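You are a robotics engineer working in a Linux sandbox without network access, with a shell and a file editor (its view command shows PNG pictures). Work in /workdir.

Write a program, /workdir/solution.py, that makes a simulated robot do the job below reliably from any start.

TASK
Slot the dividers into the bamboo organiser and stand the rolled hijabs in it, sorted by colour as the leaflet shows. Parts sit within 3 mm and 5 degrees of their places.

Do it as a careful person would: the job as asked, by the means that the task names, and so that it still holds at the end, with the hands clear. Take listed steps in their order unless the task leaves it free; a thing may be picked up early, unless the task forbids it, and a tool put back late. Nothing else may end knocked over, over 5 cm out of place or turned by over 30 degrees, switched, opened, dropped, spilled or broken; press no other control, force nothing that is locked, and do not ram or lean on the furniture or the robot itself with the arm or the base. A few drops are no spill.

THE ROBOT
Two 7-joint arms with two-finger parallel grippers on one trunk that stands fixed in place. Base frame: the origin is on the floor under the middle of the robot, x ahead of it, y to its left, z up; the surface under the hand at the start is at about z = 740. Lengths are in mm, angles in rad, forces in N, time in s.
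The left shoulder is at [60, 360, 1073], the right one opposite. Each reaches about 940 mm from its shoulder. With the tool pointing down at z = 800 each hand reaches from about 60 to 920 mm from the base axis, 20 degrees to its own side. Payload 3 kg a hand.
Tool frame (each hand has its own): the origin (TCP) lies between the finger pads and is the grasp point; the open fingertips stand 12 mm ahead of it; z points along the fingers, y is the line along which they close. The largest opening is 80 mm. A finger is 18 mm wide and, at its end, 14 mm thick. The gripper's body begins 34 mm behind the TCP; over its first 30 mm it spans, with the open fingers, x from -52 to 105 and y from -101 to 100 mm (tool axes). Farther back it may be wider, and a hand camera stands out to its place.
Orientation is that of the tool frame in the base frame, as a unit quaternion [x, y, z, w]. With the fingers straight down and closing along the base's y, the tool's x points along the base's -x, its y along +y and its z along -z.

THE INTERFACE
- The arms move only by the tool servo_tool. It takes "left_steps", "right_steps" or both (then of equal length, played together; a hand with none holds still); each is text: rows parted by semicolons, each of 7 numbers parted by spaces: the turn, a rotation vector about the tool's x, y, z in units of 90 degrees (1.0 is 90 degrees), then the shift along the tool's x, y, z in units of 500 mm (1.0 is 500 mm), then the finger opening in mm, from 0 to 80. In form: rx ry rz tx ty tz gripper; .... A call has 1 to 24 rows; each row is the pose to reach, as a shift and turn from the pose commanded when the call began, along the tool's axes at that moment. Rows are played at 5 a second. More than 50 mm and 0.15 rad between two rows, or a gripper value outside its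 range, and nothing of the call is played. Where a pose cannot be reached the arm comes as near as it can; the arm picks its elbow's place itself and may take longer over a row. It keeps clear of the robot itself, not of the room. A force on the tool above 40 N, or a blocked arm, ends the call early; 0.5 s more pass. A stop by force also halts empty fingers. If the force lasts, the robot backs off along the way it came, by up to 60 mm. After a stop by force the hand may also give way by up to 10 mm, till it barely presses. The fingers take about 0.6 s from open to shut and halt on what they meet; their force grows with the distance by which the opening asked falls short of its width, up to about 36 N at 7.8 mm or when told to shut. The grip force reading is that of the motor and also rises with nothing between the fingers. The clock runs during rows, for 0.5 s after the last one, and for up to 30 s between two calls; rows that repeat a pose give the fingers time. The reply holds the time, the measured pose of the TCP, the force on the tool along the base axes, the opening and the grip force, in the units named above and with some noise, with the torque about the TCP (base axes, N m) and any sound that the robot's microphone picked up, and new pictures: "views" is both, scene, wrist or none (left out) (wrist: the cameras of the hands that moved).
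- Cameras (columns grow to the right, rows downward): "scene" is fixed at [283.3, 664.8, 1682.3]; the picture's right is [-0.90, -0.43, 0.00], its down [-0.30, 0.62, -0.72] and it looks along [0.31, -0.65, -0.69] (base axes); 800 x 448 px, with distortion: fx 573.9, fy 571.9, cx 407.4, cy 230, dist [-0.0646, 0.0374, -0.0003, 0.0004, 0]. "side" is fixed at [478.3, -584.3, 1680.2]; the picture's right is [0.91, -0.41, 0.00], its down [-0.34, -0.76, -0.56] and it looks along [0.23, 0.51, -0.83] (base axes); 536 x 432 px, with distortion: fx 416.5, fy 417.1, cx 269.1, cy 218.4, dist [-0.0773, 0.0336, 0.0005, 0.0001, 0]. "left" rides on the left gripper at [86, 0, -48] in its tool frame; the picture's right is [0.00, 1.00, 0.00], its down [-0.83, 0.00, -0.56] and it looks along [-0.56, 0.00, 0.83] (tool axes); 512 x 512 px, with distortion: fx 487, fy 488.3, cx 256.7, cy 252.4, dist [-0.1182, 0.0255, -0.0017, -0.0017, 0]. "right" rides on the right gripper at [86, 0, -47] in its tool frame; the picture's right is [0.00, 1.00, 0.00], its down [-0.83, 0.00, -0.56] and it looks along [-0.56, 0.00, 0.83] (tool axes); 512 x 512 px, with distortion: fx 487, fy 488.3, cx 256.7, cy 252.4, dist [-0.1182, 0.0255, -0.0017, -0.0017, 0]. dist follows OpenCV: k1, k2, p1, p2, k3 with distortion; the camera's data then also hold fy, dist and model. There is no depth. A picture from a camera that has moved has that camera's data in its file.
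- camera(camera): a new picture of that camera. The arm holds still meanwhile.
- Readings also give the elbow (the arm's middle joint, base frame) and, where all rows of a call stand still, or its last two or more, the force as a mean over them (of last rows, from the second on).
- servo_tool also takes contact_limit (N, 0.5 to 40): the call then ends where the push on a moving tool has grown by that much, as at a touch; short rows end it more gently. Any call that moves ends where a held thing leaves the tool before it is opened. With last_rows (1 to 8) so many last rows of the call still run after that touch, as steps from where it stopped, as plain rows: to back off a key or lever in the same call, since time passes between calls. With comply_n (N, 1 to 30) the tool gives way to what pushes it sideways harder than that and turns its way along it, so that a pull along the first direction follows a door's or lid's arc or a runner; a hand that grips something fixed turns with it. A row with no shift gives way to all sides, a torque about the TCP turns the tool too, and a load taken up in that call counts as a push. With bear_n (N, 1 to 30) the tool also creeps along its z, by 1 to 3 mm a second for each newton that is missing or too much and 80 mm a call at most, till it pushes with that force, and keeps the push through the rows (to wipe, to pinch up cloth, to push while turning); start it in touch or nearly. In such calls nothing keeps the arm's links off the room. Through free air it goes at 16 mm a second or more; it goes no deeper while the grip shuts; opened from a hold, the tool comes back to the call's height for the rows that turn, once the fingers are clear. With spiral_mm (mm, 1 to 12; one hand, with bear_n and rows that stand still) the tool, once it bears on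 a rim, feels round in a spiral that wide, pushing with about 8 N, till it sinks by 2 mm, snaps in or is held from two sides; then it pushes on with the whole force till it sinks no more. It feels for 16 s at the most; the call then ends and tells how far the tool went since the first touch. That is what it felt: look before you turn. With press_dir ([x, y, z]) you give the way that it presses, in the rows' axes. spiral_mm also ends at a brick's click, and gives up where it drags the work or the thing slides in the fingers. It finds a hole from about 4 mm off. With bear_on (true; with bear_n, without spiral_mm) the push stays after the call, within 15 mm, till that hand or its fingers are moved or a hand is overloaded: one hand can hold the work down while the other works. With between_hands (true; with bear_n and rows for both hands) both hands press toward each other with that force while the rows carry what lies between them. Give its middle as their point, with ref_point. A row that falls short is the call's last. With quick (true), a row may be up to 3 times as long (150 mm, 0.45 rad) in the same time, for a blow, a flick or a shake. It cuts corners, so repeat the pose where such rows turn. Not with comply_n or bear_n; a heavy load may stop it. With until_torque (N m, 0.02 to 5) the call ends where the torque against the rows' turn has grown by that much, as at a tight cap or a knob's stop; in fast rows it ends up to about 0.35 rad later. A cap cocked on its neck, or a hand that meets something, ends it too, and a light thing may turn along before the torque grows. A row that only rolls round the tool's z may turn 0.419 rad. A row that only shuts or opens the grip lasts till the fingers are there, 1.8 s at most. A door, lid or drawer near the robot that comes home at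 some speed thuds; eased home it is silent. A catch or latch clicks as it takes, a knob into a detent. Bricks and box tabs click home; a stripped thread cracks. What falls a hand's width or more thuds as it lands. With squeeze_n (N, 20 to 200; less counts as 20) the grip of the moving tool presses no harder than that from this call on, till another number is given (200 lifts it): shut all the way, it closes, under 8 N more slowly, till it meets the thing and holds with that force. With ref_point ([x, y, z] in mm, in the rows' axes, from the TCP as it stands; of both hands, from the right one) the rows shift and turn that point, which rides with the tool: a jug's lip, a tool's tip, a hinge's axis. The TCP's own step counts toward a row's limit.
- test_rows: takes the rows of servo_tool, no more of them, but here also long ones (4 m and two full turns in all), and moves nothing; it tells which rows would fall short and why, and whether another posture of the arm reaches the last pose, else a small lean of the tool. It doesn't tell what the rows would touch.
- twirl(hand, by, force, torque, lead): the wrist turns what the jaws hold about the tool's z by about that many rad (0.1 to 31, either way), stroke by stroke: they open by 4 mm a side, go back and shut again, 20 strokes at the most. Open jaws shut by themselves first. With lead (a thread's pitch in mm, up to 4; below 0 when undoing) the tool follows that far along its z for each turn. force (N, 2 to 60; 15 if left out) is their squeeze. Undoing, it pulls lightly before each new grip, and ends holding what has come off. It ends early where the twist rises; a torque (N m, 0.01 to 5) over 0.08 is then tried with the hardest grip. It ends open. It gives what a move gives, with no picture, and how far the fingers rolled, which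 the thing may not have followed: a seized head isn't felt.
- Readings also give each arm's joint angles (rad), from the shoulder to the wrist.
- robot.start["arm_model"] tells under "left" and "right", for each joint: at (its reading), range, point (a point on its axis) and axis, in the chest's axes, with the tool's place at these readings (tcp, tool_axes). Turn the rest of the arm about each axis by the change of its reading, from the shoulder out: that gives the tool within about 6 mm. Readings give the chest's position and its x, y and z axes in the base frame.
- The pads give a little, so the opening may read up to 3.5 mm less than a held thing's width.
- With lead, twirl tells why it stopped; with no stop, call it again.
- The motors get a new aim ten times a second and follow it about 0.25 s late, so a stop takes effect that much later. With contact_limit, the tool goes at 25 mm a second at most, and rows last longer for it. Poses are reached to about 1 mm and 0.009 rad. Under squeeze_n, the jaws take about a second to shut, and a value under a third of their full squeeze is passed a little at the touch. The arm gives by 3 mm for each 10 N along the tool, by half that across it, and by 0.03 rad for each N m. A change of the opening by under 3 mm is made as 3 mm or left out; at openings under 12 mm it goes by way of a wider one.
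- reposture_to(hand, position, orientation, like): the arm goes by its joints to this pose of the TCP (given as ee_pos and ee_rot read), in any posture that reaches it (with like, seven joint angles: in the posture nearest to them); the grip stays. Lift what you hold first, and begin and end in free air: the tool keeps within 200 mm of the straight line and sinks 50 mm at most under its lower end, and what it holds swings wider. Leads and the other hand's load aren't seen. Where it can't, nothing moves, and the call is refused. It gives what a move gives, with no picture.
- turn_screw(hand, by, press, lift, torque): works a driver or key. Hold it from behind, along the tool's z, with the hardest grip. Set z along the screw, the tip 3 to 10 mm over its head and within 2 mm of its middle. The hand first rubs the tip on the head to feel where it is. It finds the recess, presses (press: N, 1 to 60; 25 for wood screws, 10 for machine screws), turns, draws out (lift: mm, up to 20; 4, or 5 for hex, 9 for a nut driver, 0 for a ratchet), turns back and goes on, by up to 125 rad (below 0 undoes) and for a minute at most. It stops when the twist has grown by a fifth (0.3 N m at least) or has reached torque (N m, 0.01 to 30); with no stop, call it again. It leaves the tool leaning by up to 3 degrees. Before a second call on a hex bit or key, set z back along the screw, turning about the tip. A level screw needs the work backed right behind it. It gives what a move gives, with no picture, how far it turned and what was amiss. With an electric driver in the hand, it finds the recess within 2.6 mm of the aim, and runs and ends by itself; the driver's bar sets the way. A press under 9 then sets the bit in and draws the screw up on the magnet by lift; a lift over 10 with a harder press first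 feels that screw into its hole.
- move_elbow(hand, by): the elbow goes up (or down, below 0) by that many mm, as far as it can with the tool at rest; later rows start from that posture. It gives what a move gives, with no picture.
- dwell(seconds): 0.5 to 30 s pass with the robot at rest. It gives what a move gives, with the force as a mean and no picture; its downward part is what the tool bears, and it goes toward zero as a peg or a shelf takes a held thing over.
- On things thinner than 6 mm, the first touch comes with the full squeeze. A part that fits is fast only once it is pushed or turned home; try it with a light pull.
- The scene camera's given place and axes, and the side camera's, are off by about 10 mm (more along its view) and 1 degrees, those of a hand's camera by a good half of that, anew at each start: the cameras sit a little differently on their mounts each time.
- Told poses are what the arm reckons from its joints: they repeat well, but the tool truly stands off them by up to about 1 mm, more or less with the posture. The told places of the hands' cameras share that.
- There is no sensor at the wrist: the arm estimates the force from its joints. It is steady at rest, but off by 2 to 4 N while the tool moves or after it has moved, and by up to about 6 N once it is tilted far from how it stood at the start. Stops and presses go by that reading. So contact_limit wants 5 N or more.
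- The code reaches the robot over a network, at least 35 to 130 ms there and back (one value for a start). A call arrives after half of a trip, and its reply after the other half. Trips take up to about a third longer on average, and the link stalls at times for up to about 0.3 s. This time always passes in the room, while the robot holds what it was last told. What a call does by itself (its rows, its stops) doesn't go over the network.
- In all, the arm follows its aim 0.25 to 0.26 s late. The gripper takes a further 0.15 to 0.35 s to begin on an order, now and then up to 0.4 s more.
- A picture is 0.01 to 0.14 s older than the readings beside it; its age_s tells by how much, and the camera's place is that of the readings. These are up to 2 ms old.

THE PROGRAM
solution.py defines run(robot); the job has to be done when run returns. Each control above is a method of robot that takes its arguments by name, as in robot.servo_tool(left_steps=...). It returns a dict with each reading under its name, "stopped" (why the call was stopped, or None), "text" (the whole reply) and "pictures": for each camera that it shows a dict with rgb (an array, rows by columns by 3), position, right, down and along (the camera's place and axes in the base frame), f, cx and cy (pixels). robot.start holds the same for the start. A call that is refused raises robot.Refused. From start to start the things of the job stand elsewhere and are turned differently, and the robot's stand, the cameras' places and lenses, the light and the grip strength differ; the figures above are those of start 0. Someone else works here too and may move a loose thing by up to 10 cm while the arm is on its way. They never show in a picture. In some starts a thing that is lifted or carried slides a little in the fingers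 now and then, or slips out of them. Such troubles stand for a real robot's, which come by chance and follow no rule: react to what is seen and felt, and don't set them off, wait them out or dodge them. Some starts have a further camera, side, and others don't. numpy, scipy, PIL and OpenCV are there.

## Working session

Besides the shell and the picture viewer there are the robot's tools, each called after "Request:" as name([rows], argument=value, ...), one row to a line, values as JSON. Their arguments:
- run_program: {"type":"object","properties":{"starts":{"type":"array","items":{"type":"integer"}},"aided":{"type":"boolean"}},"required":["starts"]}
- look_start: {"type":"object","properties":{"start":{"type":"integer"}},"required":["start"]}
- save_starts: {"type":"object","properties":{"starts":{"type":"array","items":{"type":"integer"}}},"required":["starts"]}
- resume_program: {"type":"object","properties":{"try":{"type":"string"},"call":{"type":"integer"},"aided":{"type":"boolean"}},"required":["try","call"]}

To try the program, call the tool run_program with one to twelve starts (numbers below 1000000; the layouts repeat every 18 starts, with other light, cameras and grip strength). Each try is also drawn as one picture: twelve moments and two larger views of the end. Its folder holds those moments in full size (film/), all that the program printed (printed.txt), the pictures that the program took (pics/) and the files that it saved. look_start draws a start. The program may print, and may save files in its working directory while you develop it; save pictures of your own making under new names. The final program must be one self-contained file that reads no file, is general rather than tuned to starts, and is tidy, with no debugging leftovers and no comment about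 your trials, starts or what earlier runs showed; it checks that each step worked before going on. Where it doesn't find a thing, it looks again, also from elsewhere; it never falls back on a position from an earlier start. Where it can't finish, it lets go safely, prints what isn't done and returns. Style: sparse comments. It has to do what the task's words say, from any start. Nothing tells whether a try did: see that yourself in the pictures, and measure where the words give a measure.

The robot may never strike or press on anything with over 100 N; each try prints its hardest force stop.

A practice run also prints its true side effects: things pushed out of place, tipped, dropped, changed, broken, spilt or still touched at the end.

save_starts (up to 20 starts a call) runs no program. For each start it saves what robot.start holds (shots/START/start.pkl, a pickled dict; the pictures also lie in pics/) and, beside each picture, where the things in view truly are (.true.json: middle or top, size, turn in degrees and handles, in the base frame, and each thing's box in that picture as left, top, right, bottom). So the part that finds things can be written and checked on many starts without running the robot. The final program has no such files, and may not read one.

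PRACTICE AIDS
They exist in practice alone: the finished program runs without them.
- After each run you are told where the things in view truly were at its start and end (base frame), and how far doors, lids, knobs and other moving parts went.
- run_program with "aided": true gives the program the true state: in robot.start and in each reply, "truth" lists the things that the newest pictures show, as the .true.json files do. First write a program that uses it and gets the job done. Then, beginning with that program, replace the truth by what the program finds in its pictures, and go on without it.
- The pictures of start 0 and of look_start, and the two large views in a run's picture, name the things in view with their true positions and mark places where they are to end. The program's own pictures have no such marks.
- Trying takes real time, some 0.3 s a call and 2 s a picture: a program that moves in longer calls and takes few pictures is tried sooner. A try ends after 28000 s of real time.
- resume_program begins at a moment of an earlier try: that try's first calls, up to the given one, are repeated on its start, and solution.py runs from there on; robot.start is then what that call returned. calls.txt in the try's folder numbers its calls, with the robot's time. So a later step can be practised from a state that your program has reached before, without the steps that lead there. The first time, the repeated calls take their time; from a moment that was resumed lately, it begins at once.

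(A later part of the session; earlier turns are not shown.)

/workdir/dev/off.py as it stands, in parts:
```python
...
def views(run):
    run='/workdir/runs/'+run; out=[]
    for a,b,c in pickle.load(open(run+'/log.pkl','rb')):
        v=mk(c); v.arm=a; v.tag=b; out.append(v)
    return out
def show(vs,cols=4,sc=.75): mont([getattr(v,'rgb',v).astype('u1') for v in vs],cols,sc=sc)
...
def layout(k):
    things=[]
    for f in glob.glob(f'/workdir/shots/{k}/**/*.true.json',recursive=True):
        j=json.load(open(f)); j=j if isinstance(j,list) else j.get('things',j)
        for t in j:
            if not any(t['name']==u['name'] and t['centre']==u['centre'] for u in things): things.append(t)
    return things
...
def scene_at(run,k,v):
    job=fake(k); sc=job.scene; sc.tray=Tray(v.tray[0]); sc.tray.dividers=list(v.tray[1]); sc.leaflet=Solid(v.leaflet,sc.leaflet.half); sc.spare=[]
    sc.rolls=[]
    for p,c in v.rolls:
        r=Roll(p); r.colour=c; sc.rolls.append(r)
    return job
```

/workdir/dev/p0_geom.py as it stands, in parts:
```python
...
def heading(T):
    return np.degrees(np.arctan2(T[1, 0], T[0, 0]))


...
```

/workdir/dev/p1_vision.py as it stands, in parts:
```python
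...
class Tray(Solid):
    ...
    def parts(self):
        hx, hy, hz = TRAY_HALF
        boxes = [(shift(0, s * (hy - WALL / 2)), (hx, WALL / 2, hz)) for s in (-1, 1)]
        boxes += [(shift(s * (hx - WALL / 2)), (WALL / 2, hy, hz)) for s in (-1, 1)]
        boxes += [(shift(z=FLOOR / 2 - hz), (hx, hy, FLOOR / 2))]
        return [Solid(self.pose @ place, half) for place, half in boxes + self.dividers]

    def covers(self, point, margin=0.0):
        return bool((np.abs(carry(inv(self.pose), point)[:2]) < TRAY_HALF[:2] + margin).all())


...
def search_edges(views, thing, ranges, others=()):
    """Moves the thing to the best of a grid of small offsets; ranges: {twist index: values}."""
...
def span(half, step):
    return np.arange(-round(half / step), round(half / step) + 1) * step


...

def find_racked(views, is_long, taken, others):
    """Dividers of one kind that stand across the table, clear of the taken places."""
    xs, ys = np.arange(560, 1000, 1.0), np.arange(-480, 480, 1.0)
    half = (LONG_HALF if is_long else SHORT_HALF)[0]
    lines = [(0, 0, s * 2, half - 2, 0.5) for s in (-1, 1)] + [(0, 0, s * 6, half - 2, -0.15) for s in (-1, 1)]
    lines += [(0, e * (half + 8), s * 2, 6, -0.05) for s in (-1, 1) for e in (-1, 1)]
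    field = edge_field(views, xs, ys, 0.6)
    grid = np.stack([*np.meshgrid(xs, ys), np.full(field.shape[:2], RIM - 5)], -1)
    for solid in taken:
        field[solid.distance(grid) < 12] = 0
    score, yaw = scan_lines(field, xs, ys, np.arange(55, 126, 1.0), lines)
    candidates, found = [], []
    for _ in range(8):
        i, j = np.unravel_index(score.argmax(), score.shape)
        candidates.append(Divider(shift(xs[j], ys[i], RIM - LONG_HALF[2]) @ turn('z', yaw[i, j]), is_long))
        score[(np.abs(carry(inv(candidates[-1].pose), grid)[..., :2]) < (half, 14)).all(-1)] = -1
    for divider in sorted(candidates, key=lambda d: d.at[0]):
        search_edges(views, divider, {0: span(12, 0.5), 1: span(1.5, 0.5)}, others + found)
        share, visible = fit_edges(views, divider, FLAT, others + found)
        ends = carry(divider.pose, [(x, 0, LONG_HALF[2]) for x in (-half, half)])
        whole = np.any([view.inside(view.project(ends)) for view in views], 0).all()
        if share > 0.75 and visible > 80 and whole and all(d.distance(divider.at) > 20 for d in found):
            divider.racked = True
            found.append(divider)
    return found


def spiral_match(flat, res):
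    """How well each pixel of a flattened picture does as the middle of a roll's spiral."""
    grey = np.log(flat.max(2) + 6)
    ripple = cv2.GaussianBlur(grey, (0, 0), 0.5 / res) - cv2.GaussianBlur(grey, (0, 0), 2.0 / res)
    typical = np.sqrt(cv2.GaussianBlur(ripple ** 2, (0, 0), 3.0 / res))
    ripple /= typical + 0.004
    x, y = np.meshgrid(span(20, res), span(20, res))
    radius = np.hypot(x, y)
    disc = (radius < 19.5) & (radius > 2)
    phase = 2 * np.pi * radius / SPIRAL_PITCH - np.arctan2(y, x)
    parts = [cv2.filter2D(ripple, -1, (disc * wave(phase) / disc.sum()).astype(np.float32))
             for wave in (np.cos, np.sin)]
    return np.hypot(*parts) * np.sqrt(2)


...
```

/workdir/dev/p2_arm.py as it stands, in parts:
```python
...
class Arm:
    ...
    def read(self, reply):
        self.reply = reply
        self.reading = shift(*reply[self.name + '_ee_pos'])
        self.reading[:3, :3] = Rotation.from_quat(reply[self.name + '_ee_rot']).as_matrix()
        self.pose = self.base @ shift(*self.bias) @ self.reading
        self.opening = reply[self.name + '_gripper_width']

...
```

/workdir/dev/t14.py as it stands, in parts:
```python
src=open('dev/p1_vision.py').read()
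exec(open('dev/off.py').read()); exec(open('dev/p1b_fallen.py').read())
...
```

```bash
cd /workdir && sed -n 331,730p dev/p4_job.py
```

```text
        for base, hold in face_holds(divider, (0, 8, -8)):
            points = carry(hold, np.vstack(hand_points(30)))
            room = min(solid.distance(points).min() for solid in hand_solids(given, arm.opening))
            if room < 12:
                continue
            base += 100 / room + self.plan_seat(taker, divider, hold, groove)[0]
            for yaw in range(0, 360, 15):
                pose = shift(500, 0, 1010) @ turn('z', yaw) @ turn('x', -45 * np.sign(given[1, 2]))
                total = base + 8 * (0.71 - taker.side * pose[1, 2])
                if total < best[0]:
                    total += self.cost(arm, pose @ given, 58, [divider]) + self.cost(taker, pose @ hold, 30, [divider])
                if total < best[0]:
                    best = (total, pose, hold)
        return best

    def post_spotter(self, arm, divider, hold, groove):
        """Sets the other arm where its camera sees most of a divider that this one holds over the groove."""
        spotter, tray = self.other(arm), self.scene.tray
        hanging = Divider(raised(tray.pose @ self.plan_seat(arm, divider, hold, groove)[1], 70), divider.is_long)
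        target = (hanging.at + tray.at) / 2 + (0, 0, 10)
        best = (-np.inf, None)
        for turned, distance in itertools.product((0, 20, -20, 40, -40, 180, 160, 200, 140, 220), (420, 370)):
            pose = spotter.aimed(target, distance, heading(hanging.pose) + 90 + turned, 16)
            if spotter.spare_reach(pose) > 15 and pose[0, 3] < hanging.at[0] + 40:
                eye = (pose @ spotter.camera)[:3, 3]
                points = carry(hanging.pose, hanging.edges(eye)[0])
                hidden = np.any([solid.hides(eye, points, 1.5) for solid in hand_solids(hanging.pose @ hold, 4)], 0)
                aside = spotter.side * (pose[1, 3] - hanging.at[1])
                best = max(best, (np.sum(~hidden) + min(aside, 120), pose), key=lambda entry: entry[0])
        require(best[1] is not None, "the groove can't be watched")
        self.travel(spotter, best[1], 80)

    def pinch(self, arm, divider, hold, lean, opening):
        """From above a divider's top edge, takes it by its faces."""
        view, other, before = arm.look(), self.other(arm), divider.pose
        others = self.scene.rolls + self.scene.tray.parts() + hand_solids(other.pose, other.opening)
        search_edges([view], divider, {1: span(opening / 3, 0.5), 5: span(opening / 900, 0.005)}, others)
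        share, visible = fit_edges([view], divider, (0, 5, 0, 0, 0, 0.05), others)
        print('   hover', arm.name, round(share, 2), visible, hold[0, 3], lean)
        if share < 0.45 or visible < 30:
            divider.pose = before
        straddle, grasp = leaned(divider, hold, lean)
        if share < 0.45 and (divider.racked or visible > 60):
            self.shun(arm, grasp, 'it has been moved')
        arm.move(grip=opening)
        self.reach(arm, leaned(divider, hold, lean, 22)[0], goal=grasp)
        self.reach(arm, straddle, goal=grasp, step=3, contact_limit=8)
        arm.move(grasp, grip=0, step=2, rest=5)
        if not 1.5 < arm.opening < 6:
            self.shun(arm, grasp, 'the grip missed it')
        divider.pose = arm.pose @ inv(hold)
        arm.take(divider)

    def lift_divider(self, divider, groove):
        """Takes a divider, first moving any rolls that are in the way; False if the hand can't get at it."""
        scene = self.scene
        _, arm, hold, lean = self.plan_divider(divider, groove)
        while arm is None:
            if not self.make_room(divider, lambda but: self.plan_divider(divider, groove, but)):
                return False
            _, arm, hold, lean = self.plan_divider(divider, groove)
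        self.overlook_tray(arm)
        if lean is None:
            grasp = divider.pose @ hold
            self.travel(arm, backed(grasp, 30), 70, goal=grasp)
            arm.move(grasp, step=2, contact_limit=7)
            arm.move(grip=0)
            if not 54 < arm.opening < 60:
                self.shun(arm, grasp, 'the grip missed it')
            arm.take(divider)
            arm.in_hand[1, 3] = 0
            way = raised(arm.aim, 30)
        else:
            hover, grasp = leaned(divider, hold, lean, 70)
            self.travel(arm, hover, 80, goal=grasp)
            if divider.racked:
                self.post_spotter(arm, divider, hold, groove)
            self.pinch(arm, divider, hold, lean, 18)
            way = divider.pose @ shift(z=20) @ hold
        if not divider.racked:
            scene.lost_dividers.pop()
        self.reach(arm, way, step=10)
        return True

    def hand_over(self, arm, groove):
        """Passes a divider that is held by its edges to the other hand, which takes it by its faces."""
        taker, divider = self.other(arm), arm.held
        _, pose, hold = self.plan_handover(arm, groove)
        require(hold is not None, "it can't be handed over")
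        self.park(taker)
        self.travel(arm, pose @ inv(arm.in_hand), height=1010)
        divider.pose = arm.pose @ arm.in_hand
        self.travel(taker, leaned(divider, hold, 0, 70)[0], 80, goal=divider.pose @ hold)
        self.pinch(taker, divider, hold, 0, 32)
        arm.release(76)
        self.reach(arm, backed(arm.aim, 70), step=15)
        self.park(arm)

    def spot(self, arm):
        """This hand's own view of its work, and the other's in this hand's reckoning."""
        own, view = arm.look(), self.other(arm).look()
        view.blockers += hand_solids(arm.pose, arm.opening)
        require(self.scene.refine_tray(own) and self.scene.anchor(view), 'the organiser has been moved')
        return own, view

    def measure_hold(self, arm):
        """Finds how the divider has slid or turned between the fingers."""
        scene, divider = self.scene, arm.held
        view = self.spot(arm)[1]
        others = scene.solids([divider])
        for wide in (3, 1):
            search_edges([view], divider, {0: wide * span(4, 0.5), 2: wide * span(5, 0.5),
                                           4: wide * span(0.07, 0.005)}, others)
        share, _ = fit_edges([view], divider, (5, 0, 5, 0, 0.06, 0), others)
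        print('   hold', round(share, 2), _)
        require(share > 0.5, "it isn't seen in the hand")
        arm.in_hand = inv(arm.pose) @ divider.pose

    def insert(self, arm, groove):
        """Slides the held divider down its grooves; it is still held afterwards."""
        scene, divider = self.scene, arm.held
        place = self.plan_seat(arm, divider, inv(arm.in_hand), groove)[1]

        def hand(above, nudge=(0, 0)):
            return raised(scene.tray.pose @ place @ shift(*nudge), above) @ inv(arm.in_hand)

        divider.pose = arm.aim @ arm.in_hand
        start = raised(arm.aim, max(0, RIM + 51 - divider.lowest))
        height = max(start[2, 3], at_height(hand(0), 912)[2, 3])
        halfway = shift(*(hand(0) - start)[:2, 3] / 2) @ start
        self.reach(arm, start, halfway, at_height(hand(0), height), hand(88), goal=hand(0), rest=1)
        for nudge in ((0, 0), (0, 0), (0, 1.2), (0, -1.2), (1.2, 0), (-1.2, 0)):
            for _ in range(3):
                self.measure_hold(arm)
                off = apart(arm.pose, hand(88))
                print('   off', untwist(inv(raised(scene.tray.pose @ place, 88)) @ divider.pose) * [1, 1, 1, 57, 57, 57])
                if off[0] < 3 and off[1] < 1.5:
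                    break
                self.reach(arm, hand(88), rest=1)
            self.reach(arm, hand(64, nudge), step=10, rest=1)
            arm.settle(hand(64, nudge), 0.6)
            entered, before = arm.move(hand(46, nudge), step=2, contact_limit=8), arm.in_hand
            self.measure_hold(arm)
            print('   entry', apart(before, arm.in_hand))
            if entered and apart(before, arm.in_hand)[1] < 1.5:
                arm.move(raised(arm.aim, -45.5), step=4, contact_limit=10)
                if arm.pose[2, 3] < hand(16)[2, 3]:
                    return
            print('  NOTE entry failed', nudge)
            self.reach(arm, at_height(arm.aim, hand(88)[2, 3]), step=10, rest=1)
        raise Trouble("it didn't go into its grooves")

    def slot(self, is_long, groove):
        scene = self.scene
        if not self.holder() and scene.lost_dividers:
            divider, seated = self.find_lost_divider(is_long, groove)
            if seated:
                return scene.fit(divider, groove)
            scene.lying.append(divider)
            require(self.lift_divider(divider, groove) or not scene.over_tray(divider), "the hand can't get at it")
        if self.holder() and slant(inv(self.holder().in_hand)) > 50:
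            self.hand_over(self.holder(), groove)
        arm = self.holder()
        if arm:
            self.park(arm)
            self.post_spotter(arm, arm.held, inv(arm.in_hand), groove)
        else:
            require(self.lift_divider(self.find_divider(is_long), groove), "the hand can't get at it")
            arm = self.holder()
        divider = arm.held
        self.insert(arm, groove)
        arm.release(18)
        scene.lose(divider)
        self.reach(arm, raised(arm.aim, 110), rest=1)
        require(scene.seated(self.spot(arm), is_long, groove), "it isn't right down in its grooves")
        scene.fit(divider, groove)

    # rolls

    def plan_stand(self, arm, roll, hold, place):
        """The cost of the best turn for standing a held roll down, with the fingers on a diagonal, and that turn."""
        diagonal = 45 - heading(hold @ FLIP)
        return min((self.cost(arm, place @ turn('z', diagonal + yaw) @ hold, 60, [roll]), diagonal + yaw)
                   for yaw in range(0, 360, 90))

    def plan_roll(self, roll, place):
        """The best (cost, arm, hold) for taking a standing roll to this place, or to any."""
        best = NO_PLAN[:3]
        for arm, pitch in itertools.product(self.arms, (0, 6, 12, 18)):
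            hold = tool((0, 0, ROLL_HALF[2] - 17), 0, pitch)
            base = pitch / 4 - arm.side * roll.at[1] / 300
            if base > best[0]:
                continue
            cost, yaw = min((self.cost(arm, roll.pose @ turn('z', yaw) @ hold, 66, [roll]), yaw)
                            for yaw in range(0, 360, 15))
            total = base + cost + (0 if place is None else self.plan_stand(arm, roll, hold, place)[0])
            if total < best[0]:
                best = (total, arm, turn('z', yaw) @ hold)
        return best

    def plan_aside(self, arm, roll, hold, away_from=None):
        """The best (cost, pose) on the table for a held roll: standing, or else ready to be turned further up."""
        tipped, rest = resting(hold)
        spin = turn('z', -np.degrees(np.arctan2(hold[1, 2], hold[0, 2])))
        next_hold = tool((0, 0, 29 if tipped == 90 else -29), 0, tipped - 45)
        spots = [spot for spot in self.scene.free_spots(roll.at, 62 if slant(hold) < 20 else 80)
                 if away_from is None or away_from.distance(spot) > 150]
        best = NO_PLAN[:2]
        for (rank, spot), yaw in itertools.product(enumerate(spots[:150:5]), range(0, 360, 30)):
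            place, total = shift(*spot) @ turn('z', yaw) @ rest, rank / 5
            if total < best[0]:
                total += self.cost(arm, place @ spin @ hold, 66, [roll])
            if total < best[0] and tipped:
                total += min(self.cost(either, place @ next_hold, 66, [roll]) for either in self.arms)
            if total < best[0]:
                best = (total, place @ spin)
        return best

    def plan_fallen(self, roll, but=()):
        """The best (cost, arm, hold) for taking a fallen roll and putting it down nearer to standing."""
        plans = []
        for arm, (drawback, hold) in itertools.product(self.arms, fallen_holds(roll)):
            grasp = roll.pose @ hold
            cost = drawback + slant(grasp) / 25 + 4 * abs(grasp[2, 1]) + self.cost(arm, grasp, 66, [roll, *but])
            plans.append((cost, arm, hold))
        plans.sort(key=lambda plan: plan[0])
        return next((plan for plan in plans[:30] if plan[0] < np.inf
                     and (but or self.plan_aside(plan[1], roll, plan[2])[0] < np.inf)), NO_PLAN[:3])

    def grip_roll(self, arm, roll, hold):
        grasp = roll.pose @ hold
        self.reach(arm, grasp, step=5, contact_limit=8)
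        arm.move(grip=0)
        if not 43 < arm.opening < 51:
            self.scene.lose(roll)
            self.shun(arm, grasp, 'the grip missed it')
        arm.take(roll)
        arm.in_hand[1, 3] = 0
        return arm

    def turn_up(self, roll):
        """Brings a fallen roll a step nearer to standing on the table."""
        cost, arm, hold = self.plan_fallen(roll)
        if arm is None:
            return require(self.make_room(roll, lambda but: self.plan_fallen(roll, but)), "the hand can't get at it")
        print('   fallen', roll.colour, roll.at, round(slant(roll.pose @ FLIP)), arm.name, round(cost, 1), round(slant(hold)), round(slant(roll.pose @ hold)))
        self.park(self.other(arm))
        self.travel(arm, backed(roll.pose @ hold, 55), 66, goal=roll.pose @ hold)
        self.grip_roll(arm, roll, hold)
        self.reach(arm, raised(arm.aim, 40), step=10)
        self.put_aside(arm)

    def fetch_roll(self, colour, place=None):
        scene = self.scene
        roll = self.find_roll(colour)
        _, arm, hold = self.plan_roll(roll, None if place is None else scene.tray.pose @ place)
        if arm is None and place is not None:
            self.clear_away(colour)
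            raise Trouble("one hand can't take it all the way")
        require(arm, "the hand can't get at it")
        self.park(self.other(arm))
        self.travel(arm, raised(roll.pose @ hold, 75), 66)
        expected = roll.at
        scene.note_rolls(arm.look())
        if roll.seen_in < scene.pictures:
            scene.forget(roll)
        require(scene.roll(colour) is roll and np.linalg.norm(roll.at - expected) < 8, 'it has been moved')
        self.reach(arm, raised(roll.pose @ hold, 36))
        return self.grip_roll(arm, roll, hold)

    def put_aside(self, arm, away_from=None):
        place = self.plan_aside(arm, arm.held, inv(arm.in_hand), away_from)[1]
        require(place is not None, 'there is no room to put it down')
        self.lay(arm, place)

    def clear_away(self, colour, away_from=None):
        self.put_aside(self.fetch_roll(colour), away_from)
        self.find_roll(colour)

    def set_down(self, arm, cell):
        scene, roll = self.scene, arm.held
        place = cell @ turn('z', self.plan_stand(arm, roll, inv(arm.in_hand), scene.tray.pose @ cell)[1])

        def hand(above):
            return raised(scene.tray.pose @ place, above) @ inv(arm.in_hand)

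        self.travel(arm, at_height(hand(0), 932), height=932)
        self.reach(arm, hand(88), rest=1)
        require(scene.refine_tray(arm.look()), 'the organiser has been moved')
        self.reach(arm, hand(68), step=10)
        if arm.move(hand(3), step=4, contact_limit=10, rest=1):
            arm.settle(hand(3))
            arm.move(hand(0.3), contact_limit=10)
        require(arm.pose[2, 3] < hand(25)[2, 3], "it didn't go into its cell")
        arm.release(60)
        roll.pose = shift(*(scene.tray.pose @ place)[:3, 3])
        self.reach(arm, raised(arm.aim, 60))

    def misplacement(self, roll, colour):
        return np.linalg.norm(roll.at - (self.scene.tray.pose @ CELLS[colour])[:3, 3])

    def stand(self, colour):
        scene = self.scene
        for roll in scene.rolls:
            if roll.colour not in (colour, None) and self.misplacement(roll, colour) < 30:
                self.clear_away(roll.colour)
        arm = self.fetch_roll(colour, CELLS[colour])
        self.set_down(arm, CELLS[colour])
        scene.note_rolls(self.overlook_tray(arm))
        roll = scene.roll(colour)
        require(roll and roll.seen_in == scene.pictures, "it isn't seen standing in its cell")
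        print('   placed', colour, self.misplacement(roll, colour))
        require(self.misplacement(roll, colour) < 1.7, "it doesn't stand in the middle of its cell")

    def check_rolls(self):
        self.scene.note_rolls(self.overlook_tray(self.nearer(self.scene.tray.at)))
        for colour in CELLS:
            roll = self.find_roll(colour)
            print('   check', colour, self.misplacement(roll, colour))
            if self.misplacement(roll, colour) > 2.4:
                self.stand(colour)

    # the whole

    def withdraw(self):
        for arm in sorted(self.arms, key=lambda a: (a.held is not None, -a.aim[2, 3])):
            low = arm.aim[2, 3] < TRAVEL - 25
            if not arm.held and (low or self.holder()):
                if arm.grip < arm.opening - 1:
                    arm.move(grip=arm.opening + 12)
                arm.move(backed(arm.aim, 45), step=15)
            if arm.aim[2, 3] < TRAVEL - 25:
                arm.move(at_height(arm.aim, TRAVEL), step=20)
            if not arm.held and arm.aim[2, 3] >= TRAVEL - 25:
                arm.move(arm.home)

    def recover(self):
        """After a step has failed: hands up, the tray found afresh, and every roll standing."""
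        self.withdraw()
        if self.scene.leaflet:
            arm = self.holder()
            self.overlook_tray(self.other(arm) if arm else self.nearer(self.scene.tray.at))
            if arm and isinstance(arm.held, Roll):
                self.put_aside(arm)
            for colour in list(self.scene.strays):
                self.find_roll(colour)

    def insist(self, step, *arguments):
        """Tries a step till it works; gives the last trouble if it never does."""
        for attempt in range(ATTEMPTS):
            try:
                if attempt:
                    self.recover()
                step(*arguments)
                return None
            except (Trouble, self.robot.Refused) as error:
                trouble = error
                print('  NOTE', step.__name__, arguments[:1], trouble)
                if isinstance(trouble, Dropped):
                    self.scene.lose(trouble.thing)
        return trouble

    def retire(self):
        """Puts down whatever is still held, and takes the hands away."""
        self.withdraw()
        arm = self.holder()
        if arm and isinstance(arm.held, Roll):
            self.put_aside(arm)
        elif arm:
            spot = shift(*self.scene.free_spots(arm.held.at, 140)[0]) @ shift(z=LONG_HALF[2])
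            places = [arm.came_from] + [spot @ turn('z', yaw) for yaw in range(0, 360, 45)]
            self.lay(arm, max(places, key=lambda place: place[2, 3] < RIM + 60 and self.cost(
                arm, place @ inv(arm.in_hand), arm.opening + 16, [arm.held], 13) < np.inf))
        for arm in self.arms:
            self.park(arm)

    def do(self):
        steps = [('looking over the table', self.survey)]
        steps += [('slotting divider %d' % (n + 1), self.slot, *groove) for n, groove in enumerate(GROOVES)]
        steps += [('standing the %s hijab' % colour, self.stand, colour) for colour in CELLS]
        steps += [('checking the hijabs', self.check_rolls)]
        for done, (_, step, *arguments) in enumerate(steps):
            trouble = self.insist(step, *arguments)
            if trouble:
                print('Not done: %s (%s).' % (', '.join(left[0] for left in steps[done:]), trouble))
                break
        trouble = self.insist(self.retire)
        if trouble:
            print('Not done: taking the hands away (%s).' % trouble)


def run(robot):
    Job(robot).do()
```

```bash
cd /workdir && cat dev/dbg.py dev/errs.py dev/d.sh dev/e.sh
```

```text
import pickle, traceback, sys
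np.set_printoptions(precision=1, suppress=True, linewidth=200)
_LOG = []; _CALLS = []
_look, _run, _move = Arm.look, run, Arm.move
class _Spy:
    def __init__(self, robot): self._r = robot; self.last = None; self.n = 0
    def __getattr__(self, k):
        v = getattr(self._r, k)
        if k in ('start', 'Refused'): return v
        def f(**a):
            self.n += 1; self.last = r = v(**a)
            for arm in (_JOB[0].arms if hasattr(_JOB[0], 'arms') else ()):
                if arm.held is not None and arm.name + '_ee_pos' in r:
                    _CALLS.append((self.n, r['time'], arm.name, type(arm.held).__name__, arm.in_hand, r[arm.name + '_ee_pos'], r[arm.name + '_ee_rot'], r[arm.name + '_gripper_width'], r['stopped'], r.get('truth'), [l for l in r['text'].split('\n') if 'sound' in l or 'hear' in l]))
            return r
        return f
def _dlook(self):
    v = _look(self)
    d = dict(v.__dict__); d['rgb'] = cv2.imencode('.png', v.rgb.astype('u1'))[1]
    d['blockers'] = [(b.pose, b.half, b.is_round) for b in v.blockers]
    d['held'] = None if self.held is None else (type(self.held).__name__, self.held.half, self.in_hand)
    d['truth'] = self.robot.last.get('truth'); d['call'] = self.robot.n; d['opening'] = self.opening
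    d['mount'] = self.mount; d['base'] = self.base; d['camera'] = self.camera
    sc = _JOB[0].scene
    d['tray'] = None if sc.tray is None else (sc.tray.pose, list(sc.tray.dividers))
    d['leaflet'] = sc.leaflet and sc.leaflet.pose
    d['rolls'] = [(r.pose, r.colour) for r in sc.rolls]
    print('  #%d look %s call %d %s' % (len(_LOG), self.name, self.robot.n, sys._getframe(1).f_code.co_name), np.round(self.reply[self.name + '_joint angles'], 1))
    _LOG.append((self.name, sys._getframe(1).f_code.co_name, d))
    return v
def _dmove(self, *a, **k):
    ok = _move(self, *a, **k)
    if not ok: print('  !! call', self.robot.n, self.name, sys._getframe(1).f_code.co_name, 'stopped:', self.reply['stopped'], self.pose[:3, 3], self.reply[self.name + '_ft_force'], self.opening, '' if self.reply['stopped'] else [l for l in self.reply['text'].split('\n') if ':' not in l[:20] or 'short' in l][:2], self.reply[self.name + '_joint angles'])
    return ok
Arm.look, Arm.move = _dlook, _dmove
_JOB = []
_init = Job.__init__
def _dinit(self, robot): _JOB.append(self); _init(self, robot)
Job.__init__ = _dinit
def _true_err(job, truth, colour):
    tt = [t for t in truth if 'organ' in t['name']]
    if not tt: return None
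    T = job.scene.tray.pose.copy(); T[:3, 3] = tt[0]['centre']; T = T @ shift(0, 1, 0)
    c = CELLS[colour][:3, 3]; c = np.r_[np.round(c[:2] / 32) * 32, c[2]]
    e = [carry(inv(T), t['centre']) - c for t in truth if 'roll' in t['name']]
    e = min(e, key=np.linalg.norm)
    return e[:2] if np.linalg.norm(e) < 20 else None
_release = Arm.release
def _drelease(self, opening):
    job = _JOB[0]; self._pred = carry(inv(job.scene.tray.pose), (self.pose @ self.in_hand)[:3, 3]); self._rot = (inv(job.scene.tray.pose) @ self.pose)[:2, :2]
    job._last = self
    return _release(self, opening)
Arm.release = _drelease
_stand = Job.stand
def _dstand(self, colour):
    try: _stand(self, colour)
    finally:
        r = self.scene.roll(colour); truth = self.arms[0].robot.last.get('truth')
        if r is not None and self.scene.tray.covers(r.at) and not self.holder() and truth:
            c = np.round(CELLS[colour][:2, 3] / 32) * 32; a = self._last; t = _true_err(self, truth, colour)
            print('   ERR', colour, a.name, *np.round(np.r_[a._pred[:2] - c, carry(inv(self.scene.tray.pose), r.at)[:2] - c, (np.nan, np.nan) if t is None else t, a._rot.ravel()], 2))
Job.stand = _dstand
def run(robot):
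    out = sys.stdout; sys.stdout = open('dbg.txt', 'w')
    try: _run(_Spy(robot))
    except Exception: traceback.print_exc(file=sys.stdout)
    try:
        job = _JOB[0]; errs = {}
        if job.arms[0].robot.last.get('truth') is not None:
            for yaw, dx in ((0, -75), (0, 75)):
                at = carry(job.scene.tray.pose, (dx, 0, 32)); job.view(job.nearer(job.scene.tray.at), at, 240, yaw, -25)
                for c in CELLS:
                    e = _true_err(job, job.arms[0].robot.last.get('truth'), c)
                    if e is not None: errs[c] = round(float(np.linalg.norm(e)), 1)
            print('FINAL', len(errs), max(errs.values(), default=None))
    except Exception: traceback.print_exc(file=sys.stdout)
    finally: pickle.dump(_LOG, open('log.pkl', 'wb'))
    pickle.dump(_CALLS, open('calls.pkl', 'wb'))
    sys.stdout.close(); sys.stdout = out
    print(''.join([l for l in open('dbg.txt') if 'Not done' in l or 'FINAL' in l or 'Error' in l or 'NOTE' in l][-4:])[:400], end='')
    print('END', _JOB[0].arms[0].reply['time'], _JOB[0].arms[1].reply['time'])
import sys,glob,re,numpy as np
np.set_printoptions(precision=2,suppress=True,linewidth=200)
R=[]
for f in sorted(sum([glob.glob(f'/workdir/runs/{p}*/dbg.txt') for p in sys.argv[1:]],[])):
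    rows=[]
    for l in open(f):
        if l.startswith('   ERR'):
            w=l.split(); v=np.array(w[3:],float)
            if np.abs(v[:2]).max()<5: rows.append((w[1],w[2],v))
    A=np.array([r[2] for r in rows]); ok=~np.isnan(A[:,4])
    print(f.split('/')[-2],len(A),'pred',A[:,:2].mean(0),A[:,:2].std(0),'seen',A[:,2:4].mean(0),A[:,2:4].std(0),'true-seen',(A[ok,4:6]-A[ok,2:4]).mean(0),(A[ok,4:6]-A[ok,2:4]).std(0),'true',A[ok,4:6].mean(0))
    R+=[(f,)+r for r in rows]
import pickle; pickle.dump(R,open('/tmp/errs.pkl','wb'))
A=np.array([r[3] for r in R]); M=A[:,6:].reshape(-1,2,2)
e=np.einsum('nij,ni->nj',M,A[:,2:4]-A[:,:2]); print('seen-pred in tool frame',e.mean(0),e.std(0))
for arm in ('left','right'):
    k=np.array([r[2]==arm for r in R]); print(arm,k.sum(),'tool',e[k].mean(0),e[k].std(0),'tray',(A[k,2:4]-A[k,:2]).mean(0),(A[k,2:4]-A[k,:2]).std(0))
for c in dict.fromkeys(r[1] for r in R):
    k=np.array([r[1]==c for r in R]); print(c,k.sum(),'seen',A[k,2:4].mean(0),A[k,2:4].std(0),'true-seen',np.nanmean(A[k,4:6]-A[k,2:4],0),np.nanstd(A[k,4:6]-A[k,2:4],0))
for r in "$@"; do echo == $r; grep -v ' look ' /workdir/runs/$r/dbg.txt | grep -v -E '^   (seated|hover|hold|off|entry|ERR|check)' | sed 's/stopped in row.*as asked;.*got/touch/' | cut -c1-170 | uniq -c | sed 's/^ *1 //' ; done
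for r in "$@"; do echo == $r; grep -v ' look ' /workdir/runs/$r/dbg.txt | grep -v -E '^   (hold|off|entry|ERR|check)' | sed 's/stopped in row.*as asked;.*got/touch/' | cut -c1-170 | uniq -c | sed 's/^ *1 //' ; done
```

```bash
cd /workdir && cat dev/off.py dev/v.py; sh dev/e.sh 023_start109 | head -40; grep -n "look" runs/023_start109/dbg.txt | sed -n 18,45p
```

```text
for f in ('p0_geom','p1_vision','p1b_fallen','p2_arm','p3_scene','p4_job'): exec(compile(open(f'/workdir/dev/{f}.py').read(),f,'exec'))
import pickle,sys,glob,time,json,types; sys.path.insert(0,'/workdir/dev'); from mont import mont
np.set_printoptions(precision=2,suppress=True,linewidth=200)
def mk(d):
    v=View.__new__(View); v.__dict__.update(d)
    if v.rgb.ndim<3: v.rgb=cv2.imdecode(v.rgb,1)
    v.rgb=v.rgb.astype('f4'); v.blockers=[b if isinstance(b,Solid) else Solid(*b) for b in v.blockers]
    if 'mount' in d: v.pose=d.get('base',np.eye(4))@v.told@v.mount
    return v
def load(run):
    L,t=pickle.load(open(run+'/log.pkl','rb')); return [(a,b,mk(c)) for a,b,c in L],t
def views(run):
    run='/workdir/runs/'+run; out=[]
    for a,b,c in pickle.load(open(run+'/log.pkl','rb')):
        v=mk(c); v.arm=a; v.tag=b; out.append(v)
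    return out
def show(vs,cols=4,sc=.75): mont([getattr(v,'rgb',v).astype('u1') for v in vs],cols,sc=sc)
def draw(v,thing,others=(),im=None,col=(255,0,0),sc=1):
    im=cv2.resize(v.rgb.astype('u1'),None,fx=sc,fy=sc,interpolation=cv2.INTER_CUBIC) if im is None else im
    p,_=visible_edges(v,thing,others)
    for q in v.project(carry(thing.pose,p)): cv2.circle(im,tuple(np.rint(((q+.5)*sc-.5)*16).astype(int)),12,col,-1,cv2.LINE_AA,4)
    return im
RUNS=['runs/005_start14']+sorted(glob.glob('runs/006_*'))
def layout(k):
    things=[]
    for f in glob.glob(f'/workdir/shots/{k}/**/*.true.json',recursive=True):
        j=json.load(open(f)); j=j if isinstance(j,list) else j.get('things',j)
        for t in j:
            if not any(t['name']==u['name'] and t['centre']==u['centre'] for u in things): things.append(t)
    return things
def fake(k):
    r=types.SimpleNamespace(start=pickle.load(open(f'/workdir/shots/{k}/start.pkl','rb'))); r.camera=lambda camera:r.start; job=Job(r); T=layout(k); sc=job.scene
    P=lambda t:shift(*t['centre'])@turn('z',t['yaw'])
    sc.tray=Tray(P([t for t in T if t['name']=='bamboo organiser'][0]))
    sc.rolls=[Roll(shift(*t['centre'])) for t in T if t['name']=='rolled hijab']
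    sc.spare=sorted([Divider(P(t),'long' in t['name']) for t in T if 'divider' in t['name']],key=lambda d:(not d.is_long,d.at[0]))
    foot=845 if max(d.at[0] for d in sc.spare)<835 else 896
    sc.leaflet=Solid(shift(foot,0,740)@turn('y',30)@shift(50),(50,1000,400))
    return job
def scene_at(run,k,v):
    job=fake(k); sc=job.scene; sc.tray=Tray(v.tray[0]); sc.tray.dividers=list(v.tray[1]); sc.leaflet=Solid(v.leaflet,sc.leaflet.half); sc.spare=[]
    sc.rolls=[]
    for p,c in v.rolls:
        r=Roll(p); r.colour=c; sc.rolls.append(r)
    return job
exec(open('dev/off.py').read())
V=views(sys.argv[1]); idx=[int(a) for a in sys.argv[4:]]
show([V[i] for i in idx],int(sys.argv[2]),float(sys.argv[3]))
== 023_start109
   hover left 0.69 106 16.0 0
   seated 0.94 218 [0.  0.1 0.6 0.  0.1 0.3]
  NOTE slot (True,) it wasn't found
   seated 0.0 0 [ 0.   2.  16.   0.   3.4  0. ]
   hover left 0.66 106 -16.0 6
   seated 0.94 218 [0.  0.  0.4 0.  0.1 0. ]
   hover right 0.87 70 0.0 0
   seated 0.99 124 [0.  0.4 0.3 0.  0.2 0.1]
   hover right 0.67 70 0.0 0
   seated 1.0 126 [0.  0.5 0.1 0.  0.2 0.1]
   hover right 0.83 70 0.0 -9
   seated 1.0 126 [0.  0.  0.1 0.  0.  0.1]
   placed green 1.7347865458789142
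  NOTE _dstand ('green',) it doesn't stand in the middle of its cell
   placed green 0.6395265983027182
   placed teal 0.8445996135758516
   placed blue 1.6539361019069423
   placed purple 1.4913970524955351
   placed yellow 0.39363109611791425
   placed orange 2.0231443236277613
  NOTE _dstand ('orange',) it doesn't stand in the middle of its cell
   placed orange 0.7295602208582791
   placed red 0.37177366095556635
   placed pink 1.577515439454296
   placed white 2.2940038349015746
  NOTE _dstand ('white',) it doesn't stand in the middle of its cell
   placed white 1.3800815173134282
   placed tan 1.4586894252995848
  NOTE _dstand ('brown',) it slipped out of the fingers
   placed brown 1.1176451684059763
   placed black 2.757363202480421
  NOTE _dstand ('black',) it doesn't stand in the middle of its cell
   placed black 0.9585507465922242
FINAL 10 3.1
18:  #17 look right call 40 view [ 0.1 -0.3  0.   2.2  0.1  1.6  0.2]
19:  #18 look left call 43 view [ 0.4  0.5  0.   1.6 -0.   1.   0.4]
20:  #19 look left call 45 view [0.5 0.7 0.1 1.1 0.2 1.7 0.6]
21:  #20 look left call 48 pinch [ 0.2  0.9  0.3  1.2 -0.2  1.  -1.2]
23:  #21 look left call 55 spot [ 0.3  0.6  0.3  1.7 -0.2  0.9 -0.9]
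24:  #22 look right call 56 spot [ 0.4 -0.5  0.1  2.7  0.2  0.7 -0.3]
27:  #23 look left call 58 spot [ 0.3  0.6  0.3  1.7 -0.2  0.8 -0.9]
28:  #24 look right call 59 spot [ 0.4 -0.5  0.1  2.7  0.2  0.7 -0.3]
31:  #25 look left call 62 spot [ 0.3  0.7  0.3  1.7 -0.2  0.8 -0.9]
32:  #26 look right call 63 spot [ 0.4 -0.5  0.1  2.7  0.2  0.7 -0.3]
35:  #27 look left call 67 spot [ 0.3  0.6  0.3  1.7 -0.2  0.9 -0.9]
36:  #28 look right call 68 spot [ 0.4 -0.5  0.1  2.7  0.2  0.7 -0.3]
38:  #29 look left call 71 view [ 0.4  0.6  0.   1.4 -0.   1.1  0.4]
39:  #30 look left call 73 view [ 0.3  0.5  0.   1.5 -0.   1.1  0.4]
40:  #31 look right call 76 view [ 0.4  0.7  0.1  1.3 -0.1  1.1  0.5]
41:  #32 look left call 79 view [ 0.2  0.4 -0.   1.7  0.   1.   0.1]
42:  #33 look right call 82 view [ 0.3  0.5  0.   1.6 -0.   1.   0.3]
43:  #34 look right call 84 view [ 0.1  0.4 -0.   1.8  0.   1.   0.1]
45:  #35 look right call 88 view [0.3 0.6 0.2 1.3 0.1 1.7 0.5]
46:  #36 look left call 91 view [ 0.5  0.7  0.1  1.  -0.   1.4  1.3]
47:  #37 look left call 93 view [ 0.3  0.7  0.2  1.1 -0.   1.5  0.4]
48:  #38 look left call 95 view [ 0.2  0.3  0.2  1.8 -0.1  1.   0.2]
49:  #39 look left call 97 view [ 0.   0.7  0.3  1.  -0.2  1.4 -1.2]
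50:  #40 look left call 99 view [ 0.1  0.7  0.2  1.  -0.2  1.5 -1. ]
52:  #41 look left call 101 view [0.4 0.7 0.2 1.1 0.1 1.7 0.6]
53:  #42 look left call 103 pinch [ 0.2  1.   0.3  1.1 -0.3  1.  -1.1]
55:  #43 look left call 113 spot [ 0.2  0.5  0.4  1.9 -0.3  0.8 -0.8]
56:  #44 look right call 114 spot [ 0.4 -0.6  0.1  2.8  0.2  0.7 -0.3]
```

```bash
cd /workdir && cat > dev/t25.py <<'E'
exec(open('dev/off.py').read())
V=views('023_start109')
v=V[29]
job=scene_at('023_start109',109%18,v); sc=job.scene
T=layout(109%18)
print([(t['name'],t['centre'],t['yaw']) for t in T if 'divider' in t['name']])
print([(t['name'],t['centre'],t['yaw']) for t in v.truth if 'divider' in t['name']])
import builtins
_fe=fit_edges
def fit_edges(*a,**k):
    r=_fe(*a,**k); print('  fit',a[1].at,heading(a[1].pose),r); return r
for i in (18,29,30):
    print(i); f=find_racked([V[i]],True,[sc.tray],sc.tray.parts()+sc.rolls); print([d.at for d in f])
show([V[18],V[29],V[30]],3,1)
E
python3 dev/t25.py; cat dev/mont.py
```

```text
[('long divider', [773.0, 88.0, 775.0], -92.0), ('long divider', [808.0, 87.0, 775.0], -92.0), ('short divider', [742.0, -160.0, 775.0], -90.0), ('short divider', [777.0, -160.0, 775.0], -90.0), ('short divider', [812.0, -160.0, 775.0], -90.0)]
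[('long divider', [628.0, -26.0, 774.0], -91.0), ('long divider', [808.0, 87.0, 775.0], -92.0), ('short divider', [742.0, -160.0, 775.0], -90.0), ('short divider', [777.0, -160.0, 775.0], -90.0), ('short divider', [812.0, -160.0, 775.0], -90.0)]
18
  fit [727.08 105.39 775.  ] 90.91577608089962 (np.float64(0.2222222222222222), 171)
  fit [742.3  105.25 775.  ] 88.21737636835361 (np.float64(0.2755102040816326), 196)
  fit [774.22  89.04 775.  ] 88.30113042461338 (np.float64(0.9901477832512315), 203)
  fit [777.77 218.37 775.  ] 87.18061399567426 (np.float64(0.3137254901960784), 51)
  fit [794.11  87.19 775.  ] 78.63113565302633 (np.float64(0.49038461538461536), 104)
  fit [805.29 -41.64 775.  ] 88.22999362817123 (np.float64(0.7415730337078652), 89)
  fit [809.2   87.93 775.  ] 88.2796061389254 (np.float64(0.9027777777777778), 144)
  fit [811.41 212.   775.  ] 91.21358338258509 (np.float64(0.375), 32)
[array([774.22,  89.04, 775.  ]), array([809.2 ,  87.93, 775.  ])]
29
  fit [735.41  96.98 775.  ] 88.18027218555224 (np.float64(0.2275132275132275), 189)
  fit [776.36  78.48 775.  ] 88.27337789254246 (np.float64(0.3645320197044335), 203)
  fit [786.56  13.84 775.  ] 98.26815039723067 (np.float64(0.25308641975308643), 162)
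  fit [806.38 -40.47 775.  ] 88.95520097186514 (np.float64(0.5983606557377049), 122)
  fit [812.24  87.83 775.  ] 90.06926641075373 (np.float64(0.6798029556650246), 203)
  fit [812.66 217.15 775.  ] 88.3170501531885 (np.float64(0.6554621848739496), 119)
  fit [832.08  38.23 775.  ] 77.14741236774984 (np.float64(0.3575418994413408), 179)
  fit [989.6   66.16 775.  ] 90.27764136038604 (np.float64(0.31746031746031744), 189)
[]
30
  fit [719.13 102.55 775.  ] 93.10379457641817 (np.float64(0.15950920245398773), 163)
  fit [733.68 124.49 775.  ] 87.90311959254429 (np.float64(0.2786885245901639), 183)
  fit [774.15 105.   775.  ] 88.34953049718875 (np.float64(0.29064039408866993), 203)
  fit [782.64  19.23 775.  ] 98.6771419813642 (np.float64(0.32867132867132864), 143)
  fit [790.97  94.76 775.  ] 76.97087614917432 (np.float64(0.305), 200)
  fit [809.06  87.82 775.  ] 88.25664920545397 (np.float64(0.9701492537313433), 201)
  fit [813.01 217.32 775.  ] 88.28422062393578 (np.float64(0.6102941176470589), 136)
  fit [993.87  57.94 775.  ] 90.4684005368903 (np.float64(0.27647058823529413), 170)
[]
import sys,pickle,cv2,numpy as np
def mont(ims,cols,out='/workdir/pics/a.png',sc=1):
    ims=[cv2.resize(i,None,fx=sc,fy=sc,interpolation=cv2.INTER_CUBIC if sc>1 else cv2.INTER_AREA) for i in ims]
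    h=max(i.shape[0] for i in ims); w=max(i.shape[1] for i in ims)
    ims=[np.pad(i,((0,h-i.shape[0]),(0,w-i.shape[1]),(0,0))) for i in ims]
    while len(ims)%cols: ims.append(np.zeros_like(ims[0]))
    cv2.imwrite(out,np.vstack([np.hstack(ims[k:k+cols]) for k in range(0,len(ims),cols)])[...,::-1])
```

View /workdir/pics/a.png

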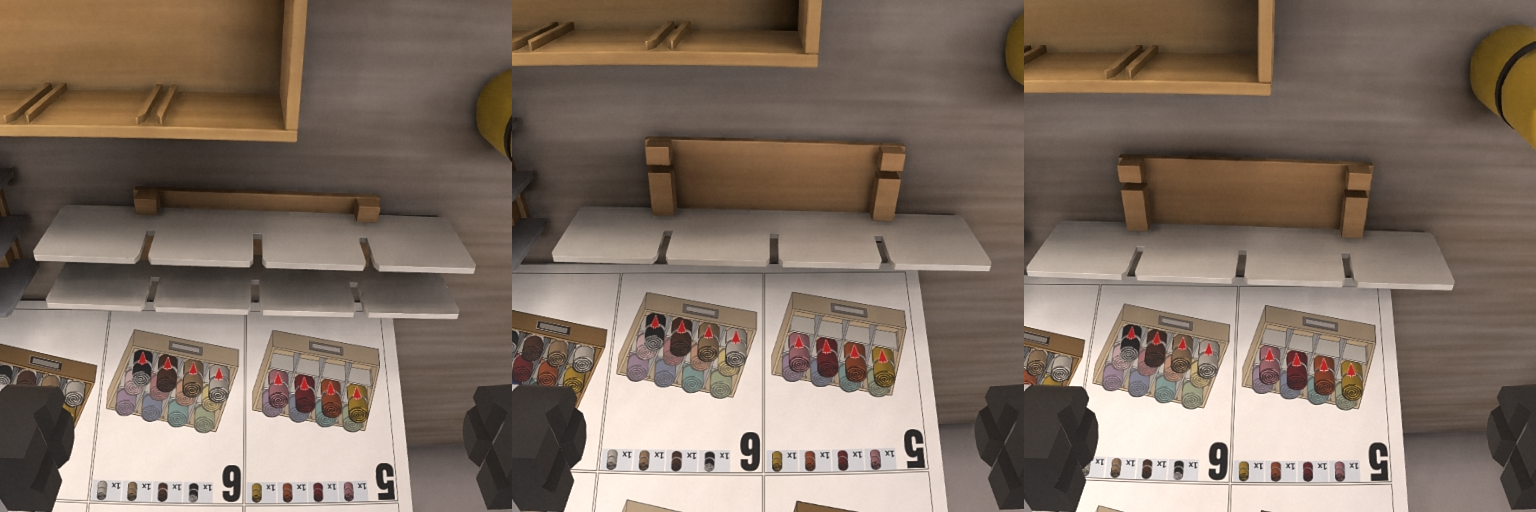

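```bash
cd /workdir && cp -r dev dev_bak2 && python3 - <<'E'
import re
p='dev/p1_vision.py'; s=open(p).read()
s=s.replace("""        search_edges(views, divider, {0: span(12, 0.5), 1: span(1.5, 0.5)}, others + found)
""","""        search_edges(views, divider, {0: span(12, 1), 1: span(5, 0.5), 5: span(0.04, 0.01)}, others + found)
""")
open(p,'w').write(s)
E
cat > dev/t26.py <<'E'
exec(open('dev/off.py').read())
new=find_racked
src=open('dev_bak2/p1_vision.py').read(); i=src.index('def find_racked'); j=src.index('def spiral_match')
exec(src[i:j]); old=find_racked
for k in range(100,112):
    V=views('023_start%d'%k); out=[]
    for i,v in enumerate(V):
        if v.tag=='view' and i+2<len(V) and V[i+2].tag=='pinch' and v.leaflet is not None or (k==109 and i==29):
            job=scene_at('',k%18,v); sc=job.scene
            tr=[t for t in v.truth if 'divider' in t['name'] and not sc.tray.covers(t['centre'])]
            is_long=len(sc.tray.dividers)<2
            tr=[t for t in tr if ('long' in t['name'])==is_long]
            r=[]
            for f in (old,new):
                t0=time.time(); F=f([v],is_long,[sc.tray],sc.tray.parts()+sc.rolls)
                r.append('%d/%d %.1f'%(len(F),len(tr),max([min([np.linalg.norm(d.at-t['centre']) for t in tr],default=99) for d in F],default=0)))
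            out.append(' '.join(r) if r[0]!=r[1] else r[0])
    print(k,' | '.join(out),round(time.time()-t0,2))
E
python3 dev/t26.py
```

```text
100 2/2 1.7 | 1/1 2.1 | 3/3 1.6 | 2/2 1.9 | 0/1 0.0 1.26
101 2/2 2.5 | 1/1 1.8 | 3/3 2.2 | 2/2 2.1 | 1/1 2.1 1.29
102 2/2 1.9 | 1/1 1.8 | 3/3 1.4 | 2/2 1.2 | 1/1 1.1 1.36
103 2/2 2.1 | 1/1 2.2 | 3/3 1.5 | 2/2 1.8 | 1/1 1.8 1.38
104 2/2 2.2 | 1/1 1.1 | 3/3 1.6 | 2/2 1.3 | 1/1 1.5 1.47
105 2/2 0.7 | 1/1 1.0 | 3/3 0.4 | 2/2 0.4 | 1/1 0.3 1.36
106 2/2 1.9 | 1/1 1.3 | 3/3 1.7 | 2/2 1.5 | 1/1 1.7 1/1 1.8 1.4
107 2/2 2.3 | 1/1 2.1 | 3/3 1.6 | 2/3 1.2 | 2/2 1.9 | 2/2 1.7 | 1/1 1.8 1.37
108 2/2 2.0 | 0/1 0.0 | 3/3 2.0 | 2/2 1.5 | 1/1 1.9 1.54
109 2/2 1.5 | 0/1 0.0 1/1 1.2 | 1/1 3.7 | 3/3 1.3 | 2/2 1.2 | 1/1 1.2 1.33
110 2/2 0.8 | 1/1 0.8 | 3/3 1.0 | 2/2 1.3 | 1/1 0.9 1.29
111 2/2 1.1 | 1/1 0.8 | 3/3 0.9 | 2/2 0.5 | 1/1 0.8 1.53
```

```bash
cd /workdir && for k in 100 107 108; do sh dev/e.sh 023_start$k | grep -v placed | head -30; done
```

```text
== 023_start100
   hover left 0.79 100 16.0 0
   seated 0.85 222 [0.  0.1 0.  0.  0.5 0.1]
   hover left 0.67 100 16.0 -9
   seated 0.75 222 [0.  0.5 0.1 0.  0.4 0.1]
   hover right 0.97 72 0.0 0
   seated 0.98 126 [0.  0.  0.1 0.  0.1 0.2]
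   hover right 0.9 72 0.0 -9
   seated 0.98 128 [0.  0.1 0.3 0.  0.1 0.1]
  !! call 162 right lay stopped: touch [490.2  19.6 814.5] [0.0, 1.2, -1.2] 46.8  [0.496, 0.504, 0.216, 2.122, -0.206, 0.536, 0.34]
   hover right 0.93 70 -62.0 -12
   seated 0.99 134 [0.  0.1 0.3 0.  0.  0.3]
  NOTE _dstand ('blue',) it doesn't stand in the middle of its cell
  NOTE _dstand ('orange',) it has been moved
FINAL 10 1.9
== 023_start107
   hover left 0.68 112 32.0 -3
   seated 0.93 224 [0.  0.5 0.1 0.  0.2 0. ]
   hover left 0.68 113 32.0 -12
   seated 0.98 224 [0.  0.4 0.1 0.  0.1 0.1]
   hover right 0.92 72 0.0 3
  NOTE slot (False,) it slipped out of the fingers
   seated 0.46 74 [ 0.   1.5 10.4  0.   0.5  0.5]
   hover right 0.9 72 0.0 0
   seated 1.0 126 [0.  0.2 0.2 0.  0.  0. ]
   hover right 0.89 72 0.0 0
  NOTE slot (False,) it slipped out of the fingers
   seated 0.4 118 [0.  3.5 5.7 0.  0.3 0.3]
   hover right 0.97 72 0.0 0
   seated 1.0 128 [0.  0.4 0.3 0.  0.  0.1]
   hover right 0.97 72 0.0 -9
   seated 0.99 128 [0.  0.1 0.3 0.  0.1 0.1]
  NOTE _dstand ('orange',) it has been moved
FINAL 10 1.4
== 023_start108
   hover left 0.8 96 0.0 -9
   seated 0.85 212 [0.  0.6 0.4 0.  0.1 0. ]
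  !! call 80 left lay stopped: touch [471.4 -61.5 814.9] [0.1, 0.4, -1.6] 46.6  [0.658, 0.524, 0.134, 2.072, -0.126, 0.55, 0.103]
   hover left 0.67 96 80.0 -12
   seated 0.97 238 [0.  0.3 0.2 0.  0.1 0. ]
   hover right 0.94 68 0.0 0
   seated 0.98 124 [0.  0.2 0.4 0.  0.  0.1]
   hover right 0.87 70 0.0 0
   seated 0.99 124 [0.  0.3 0.2 0.  0.  0. ]
   hover right 0.96 76 16.0 -12
   seated 0.98 132 [0.  0.3 0.2 0.  0.  0.2]
  NOTE _dstand ('teal',) it doesn't stand in the middle of its cell
  NOTE _dstand ('blue',) it doesn't stand in the middle of its cell
FINAL 10 2.2
```

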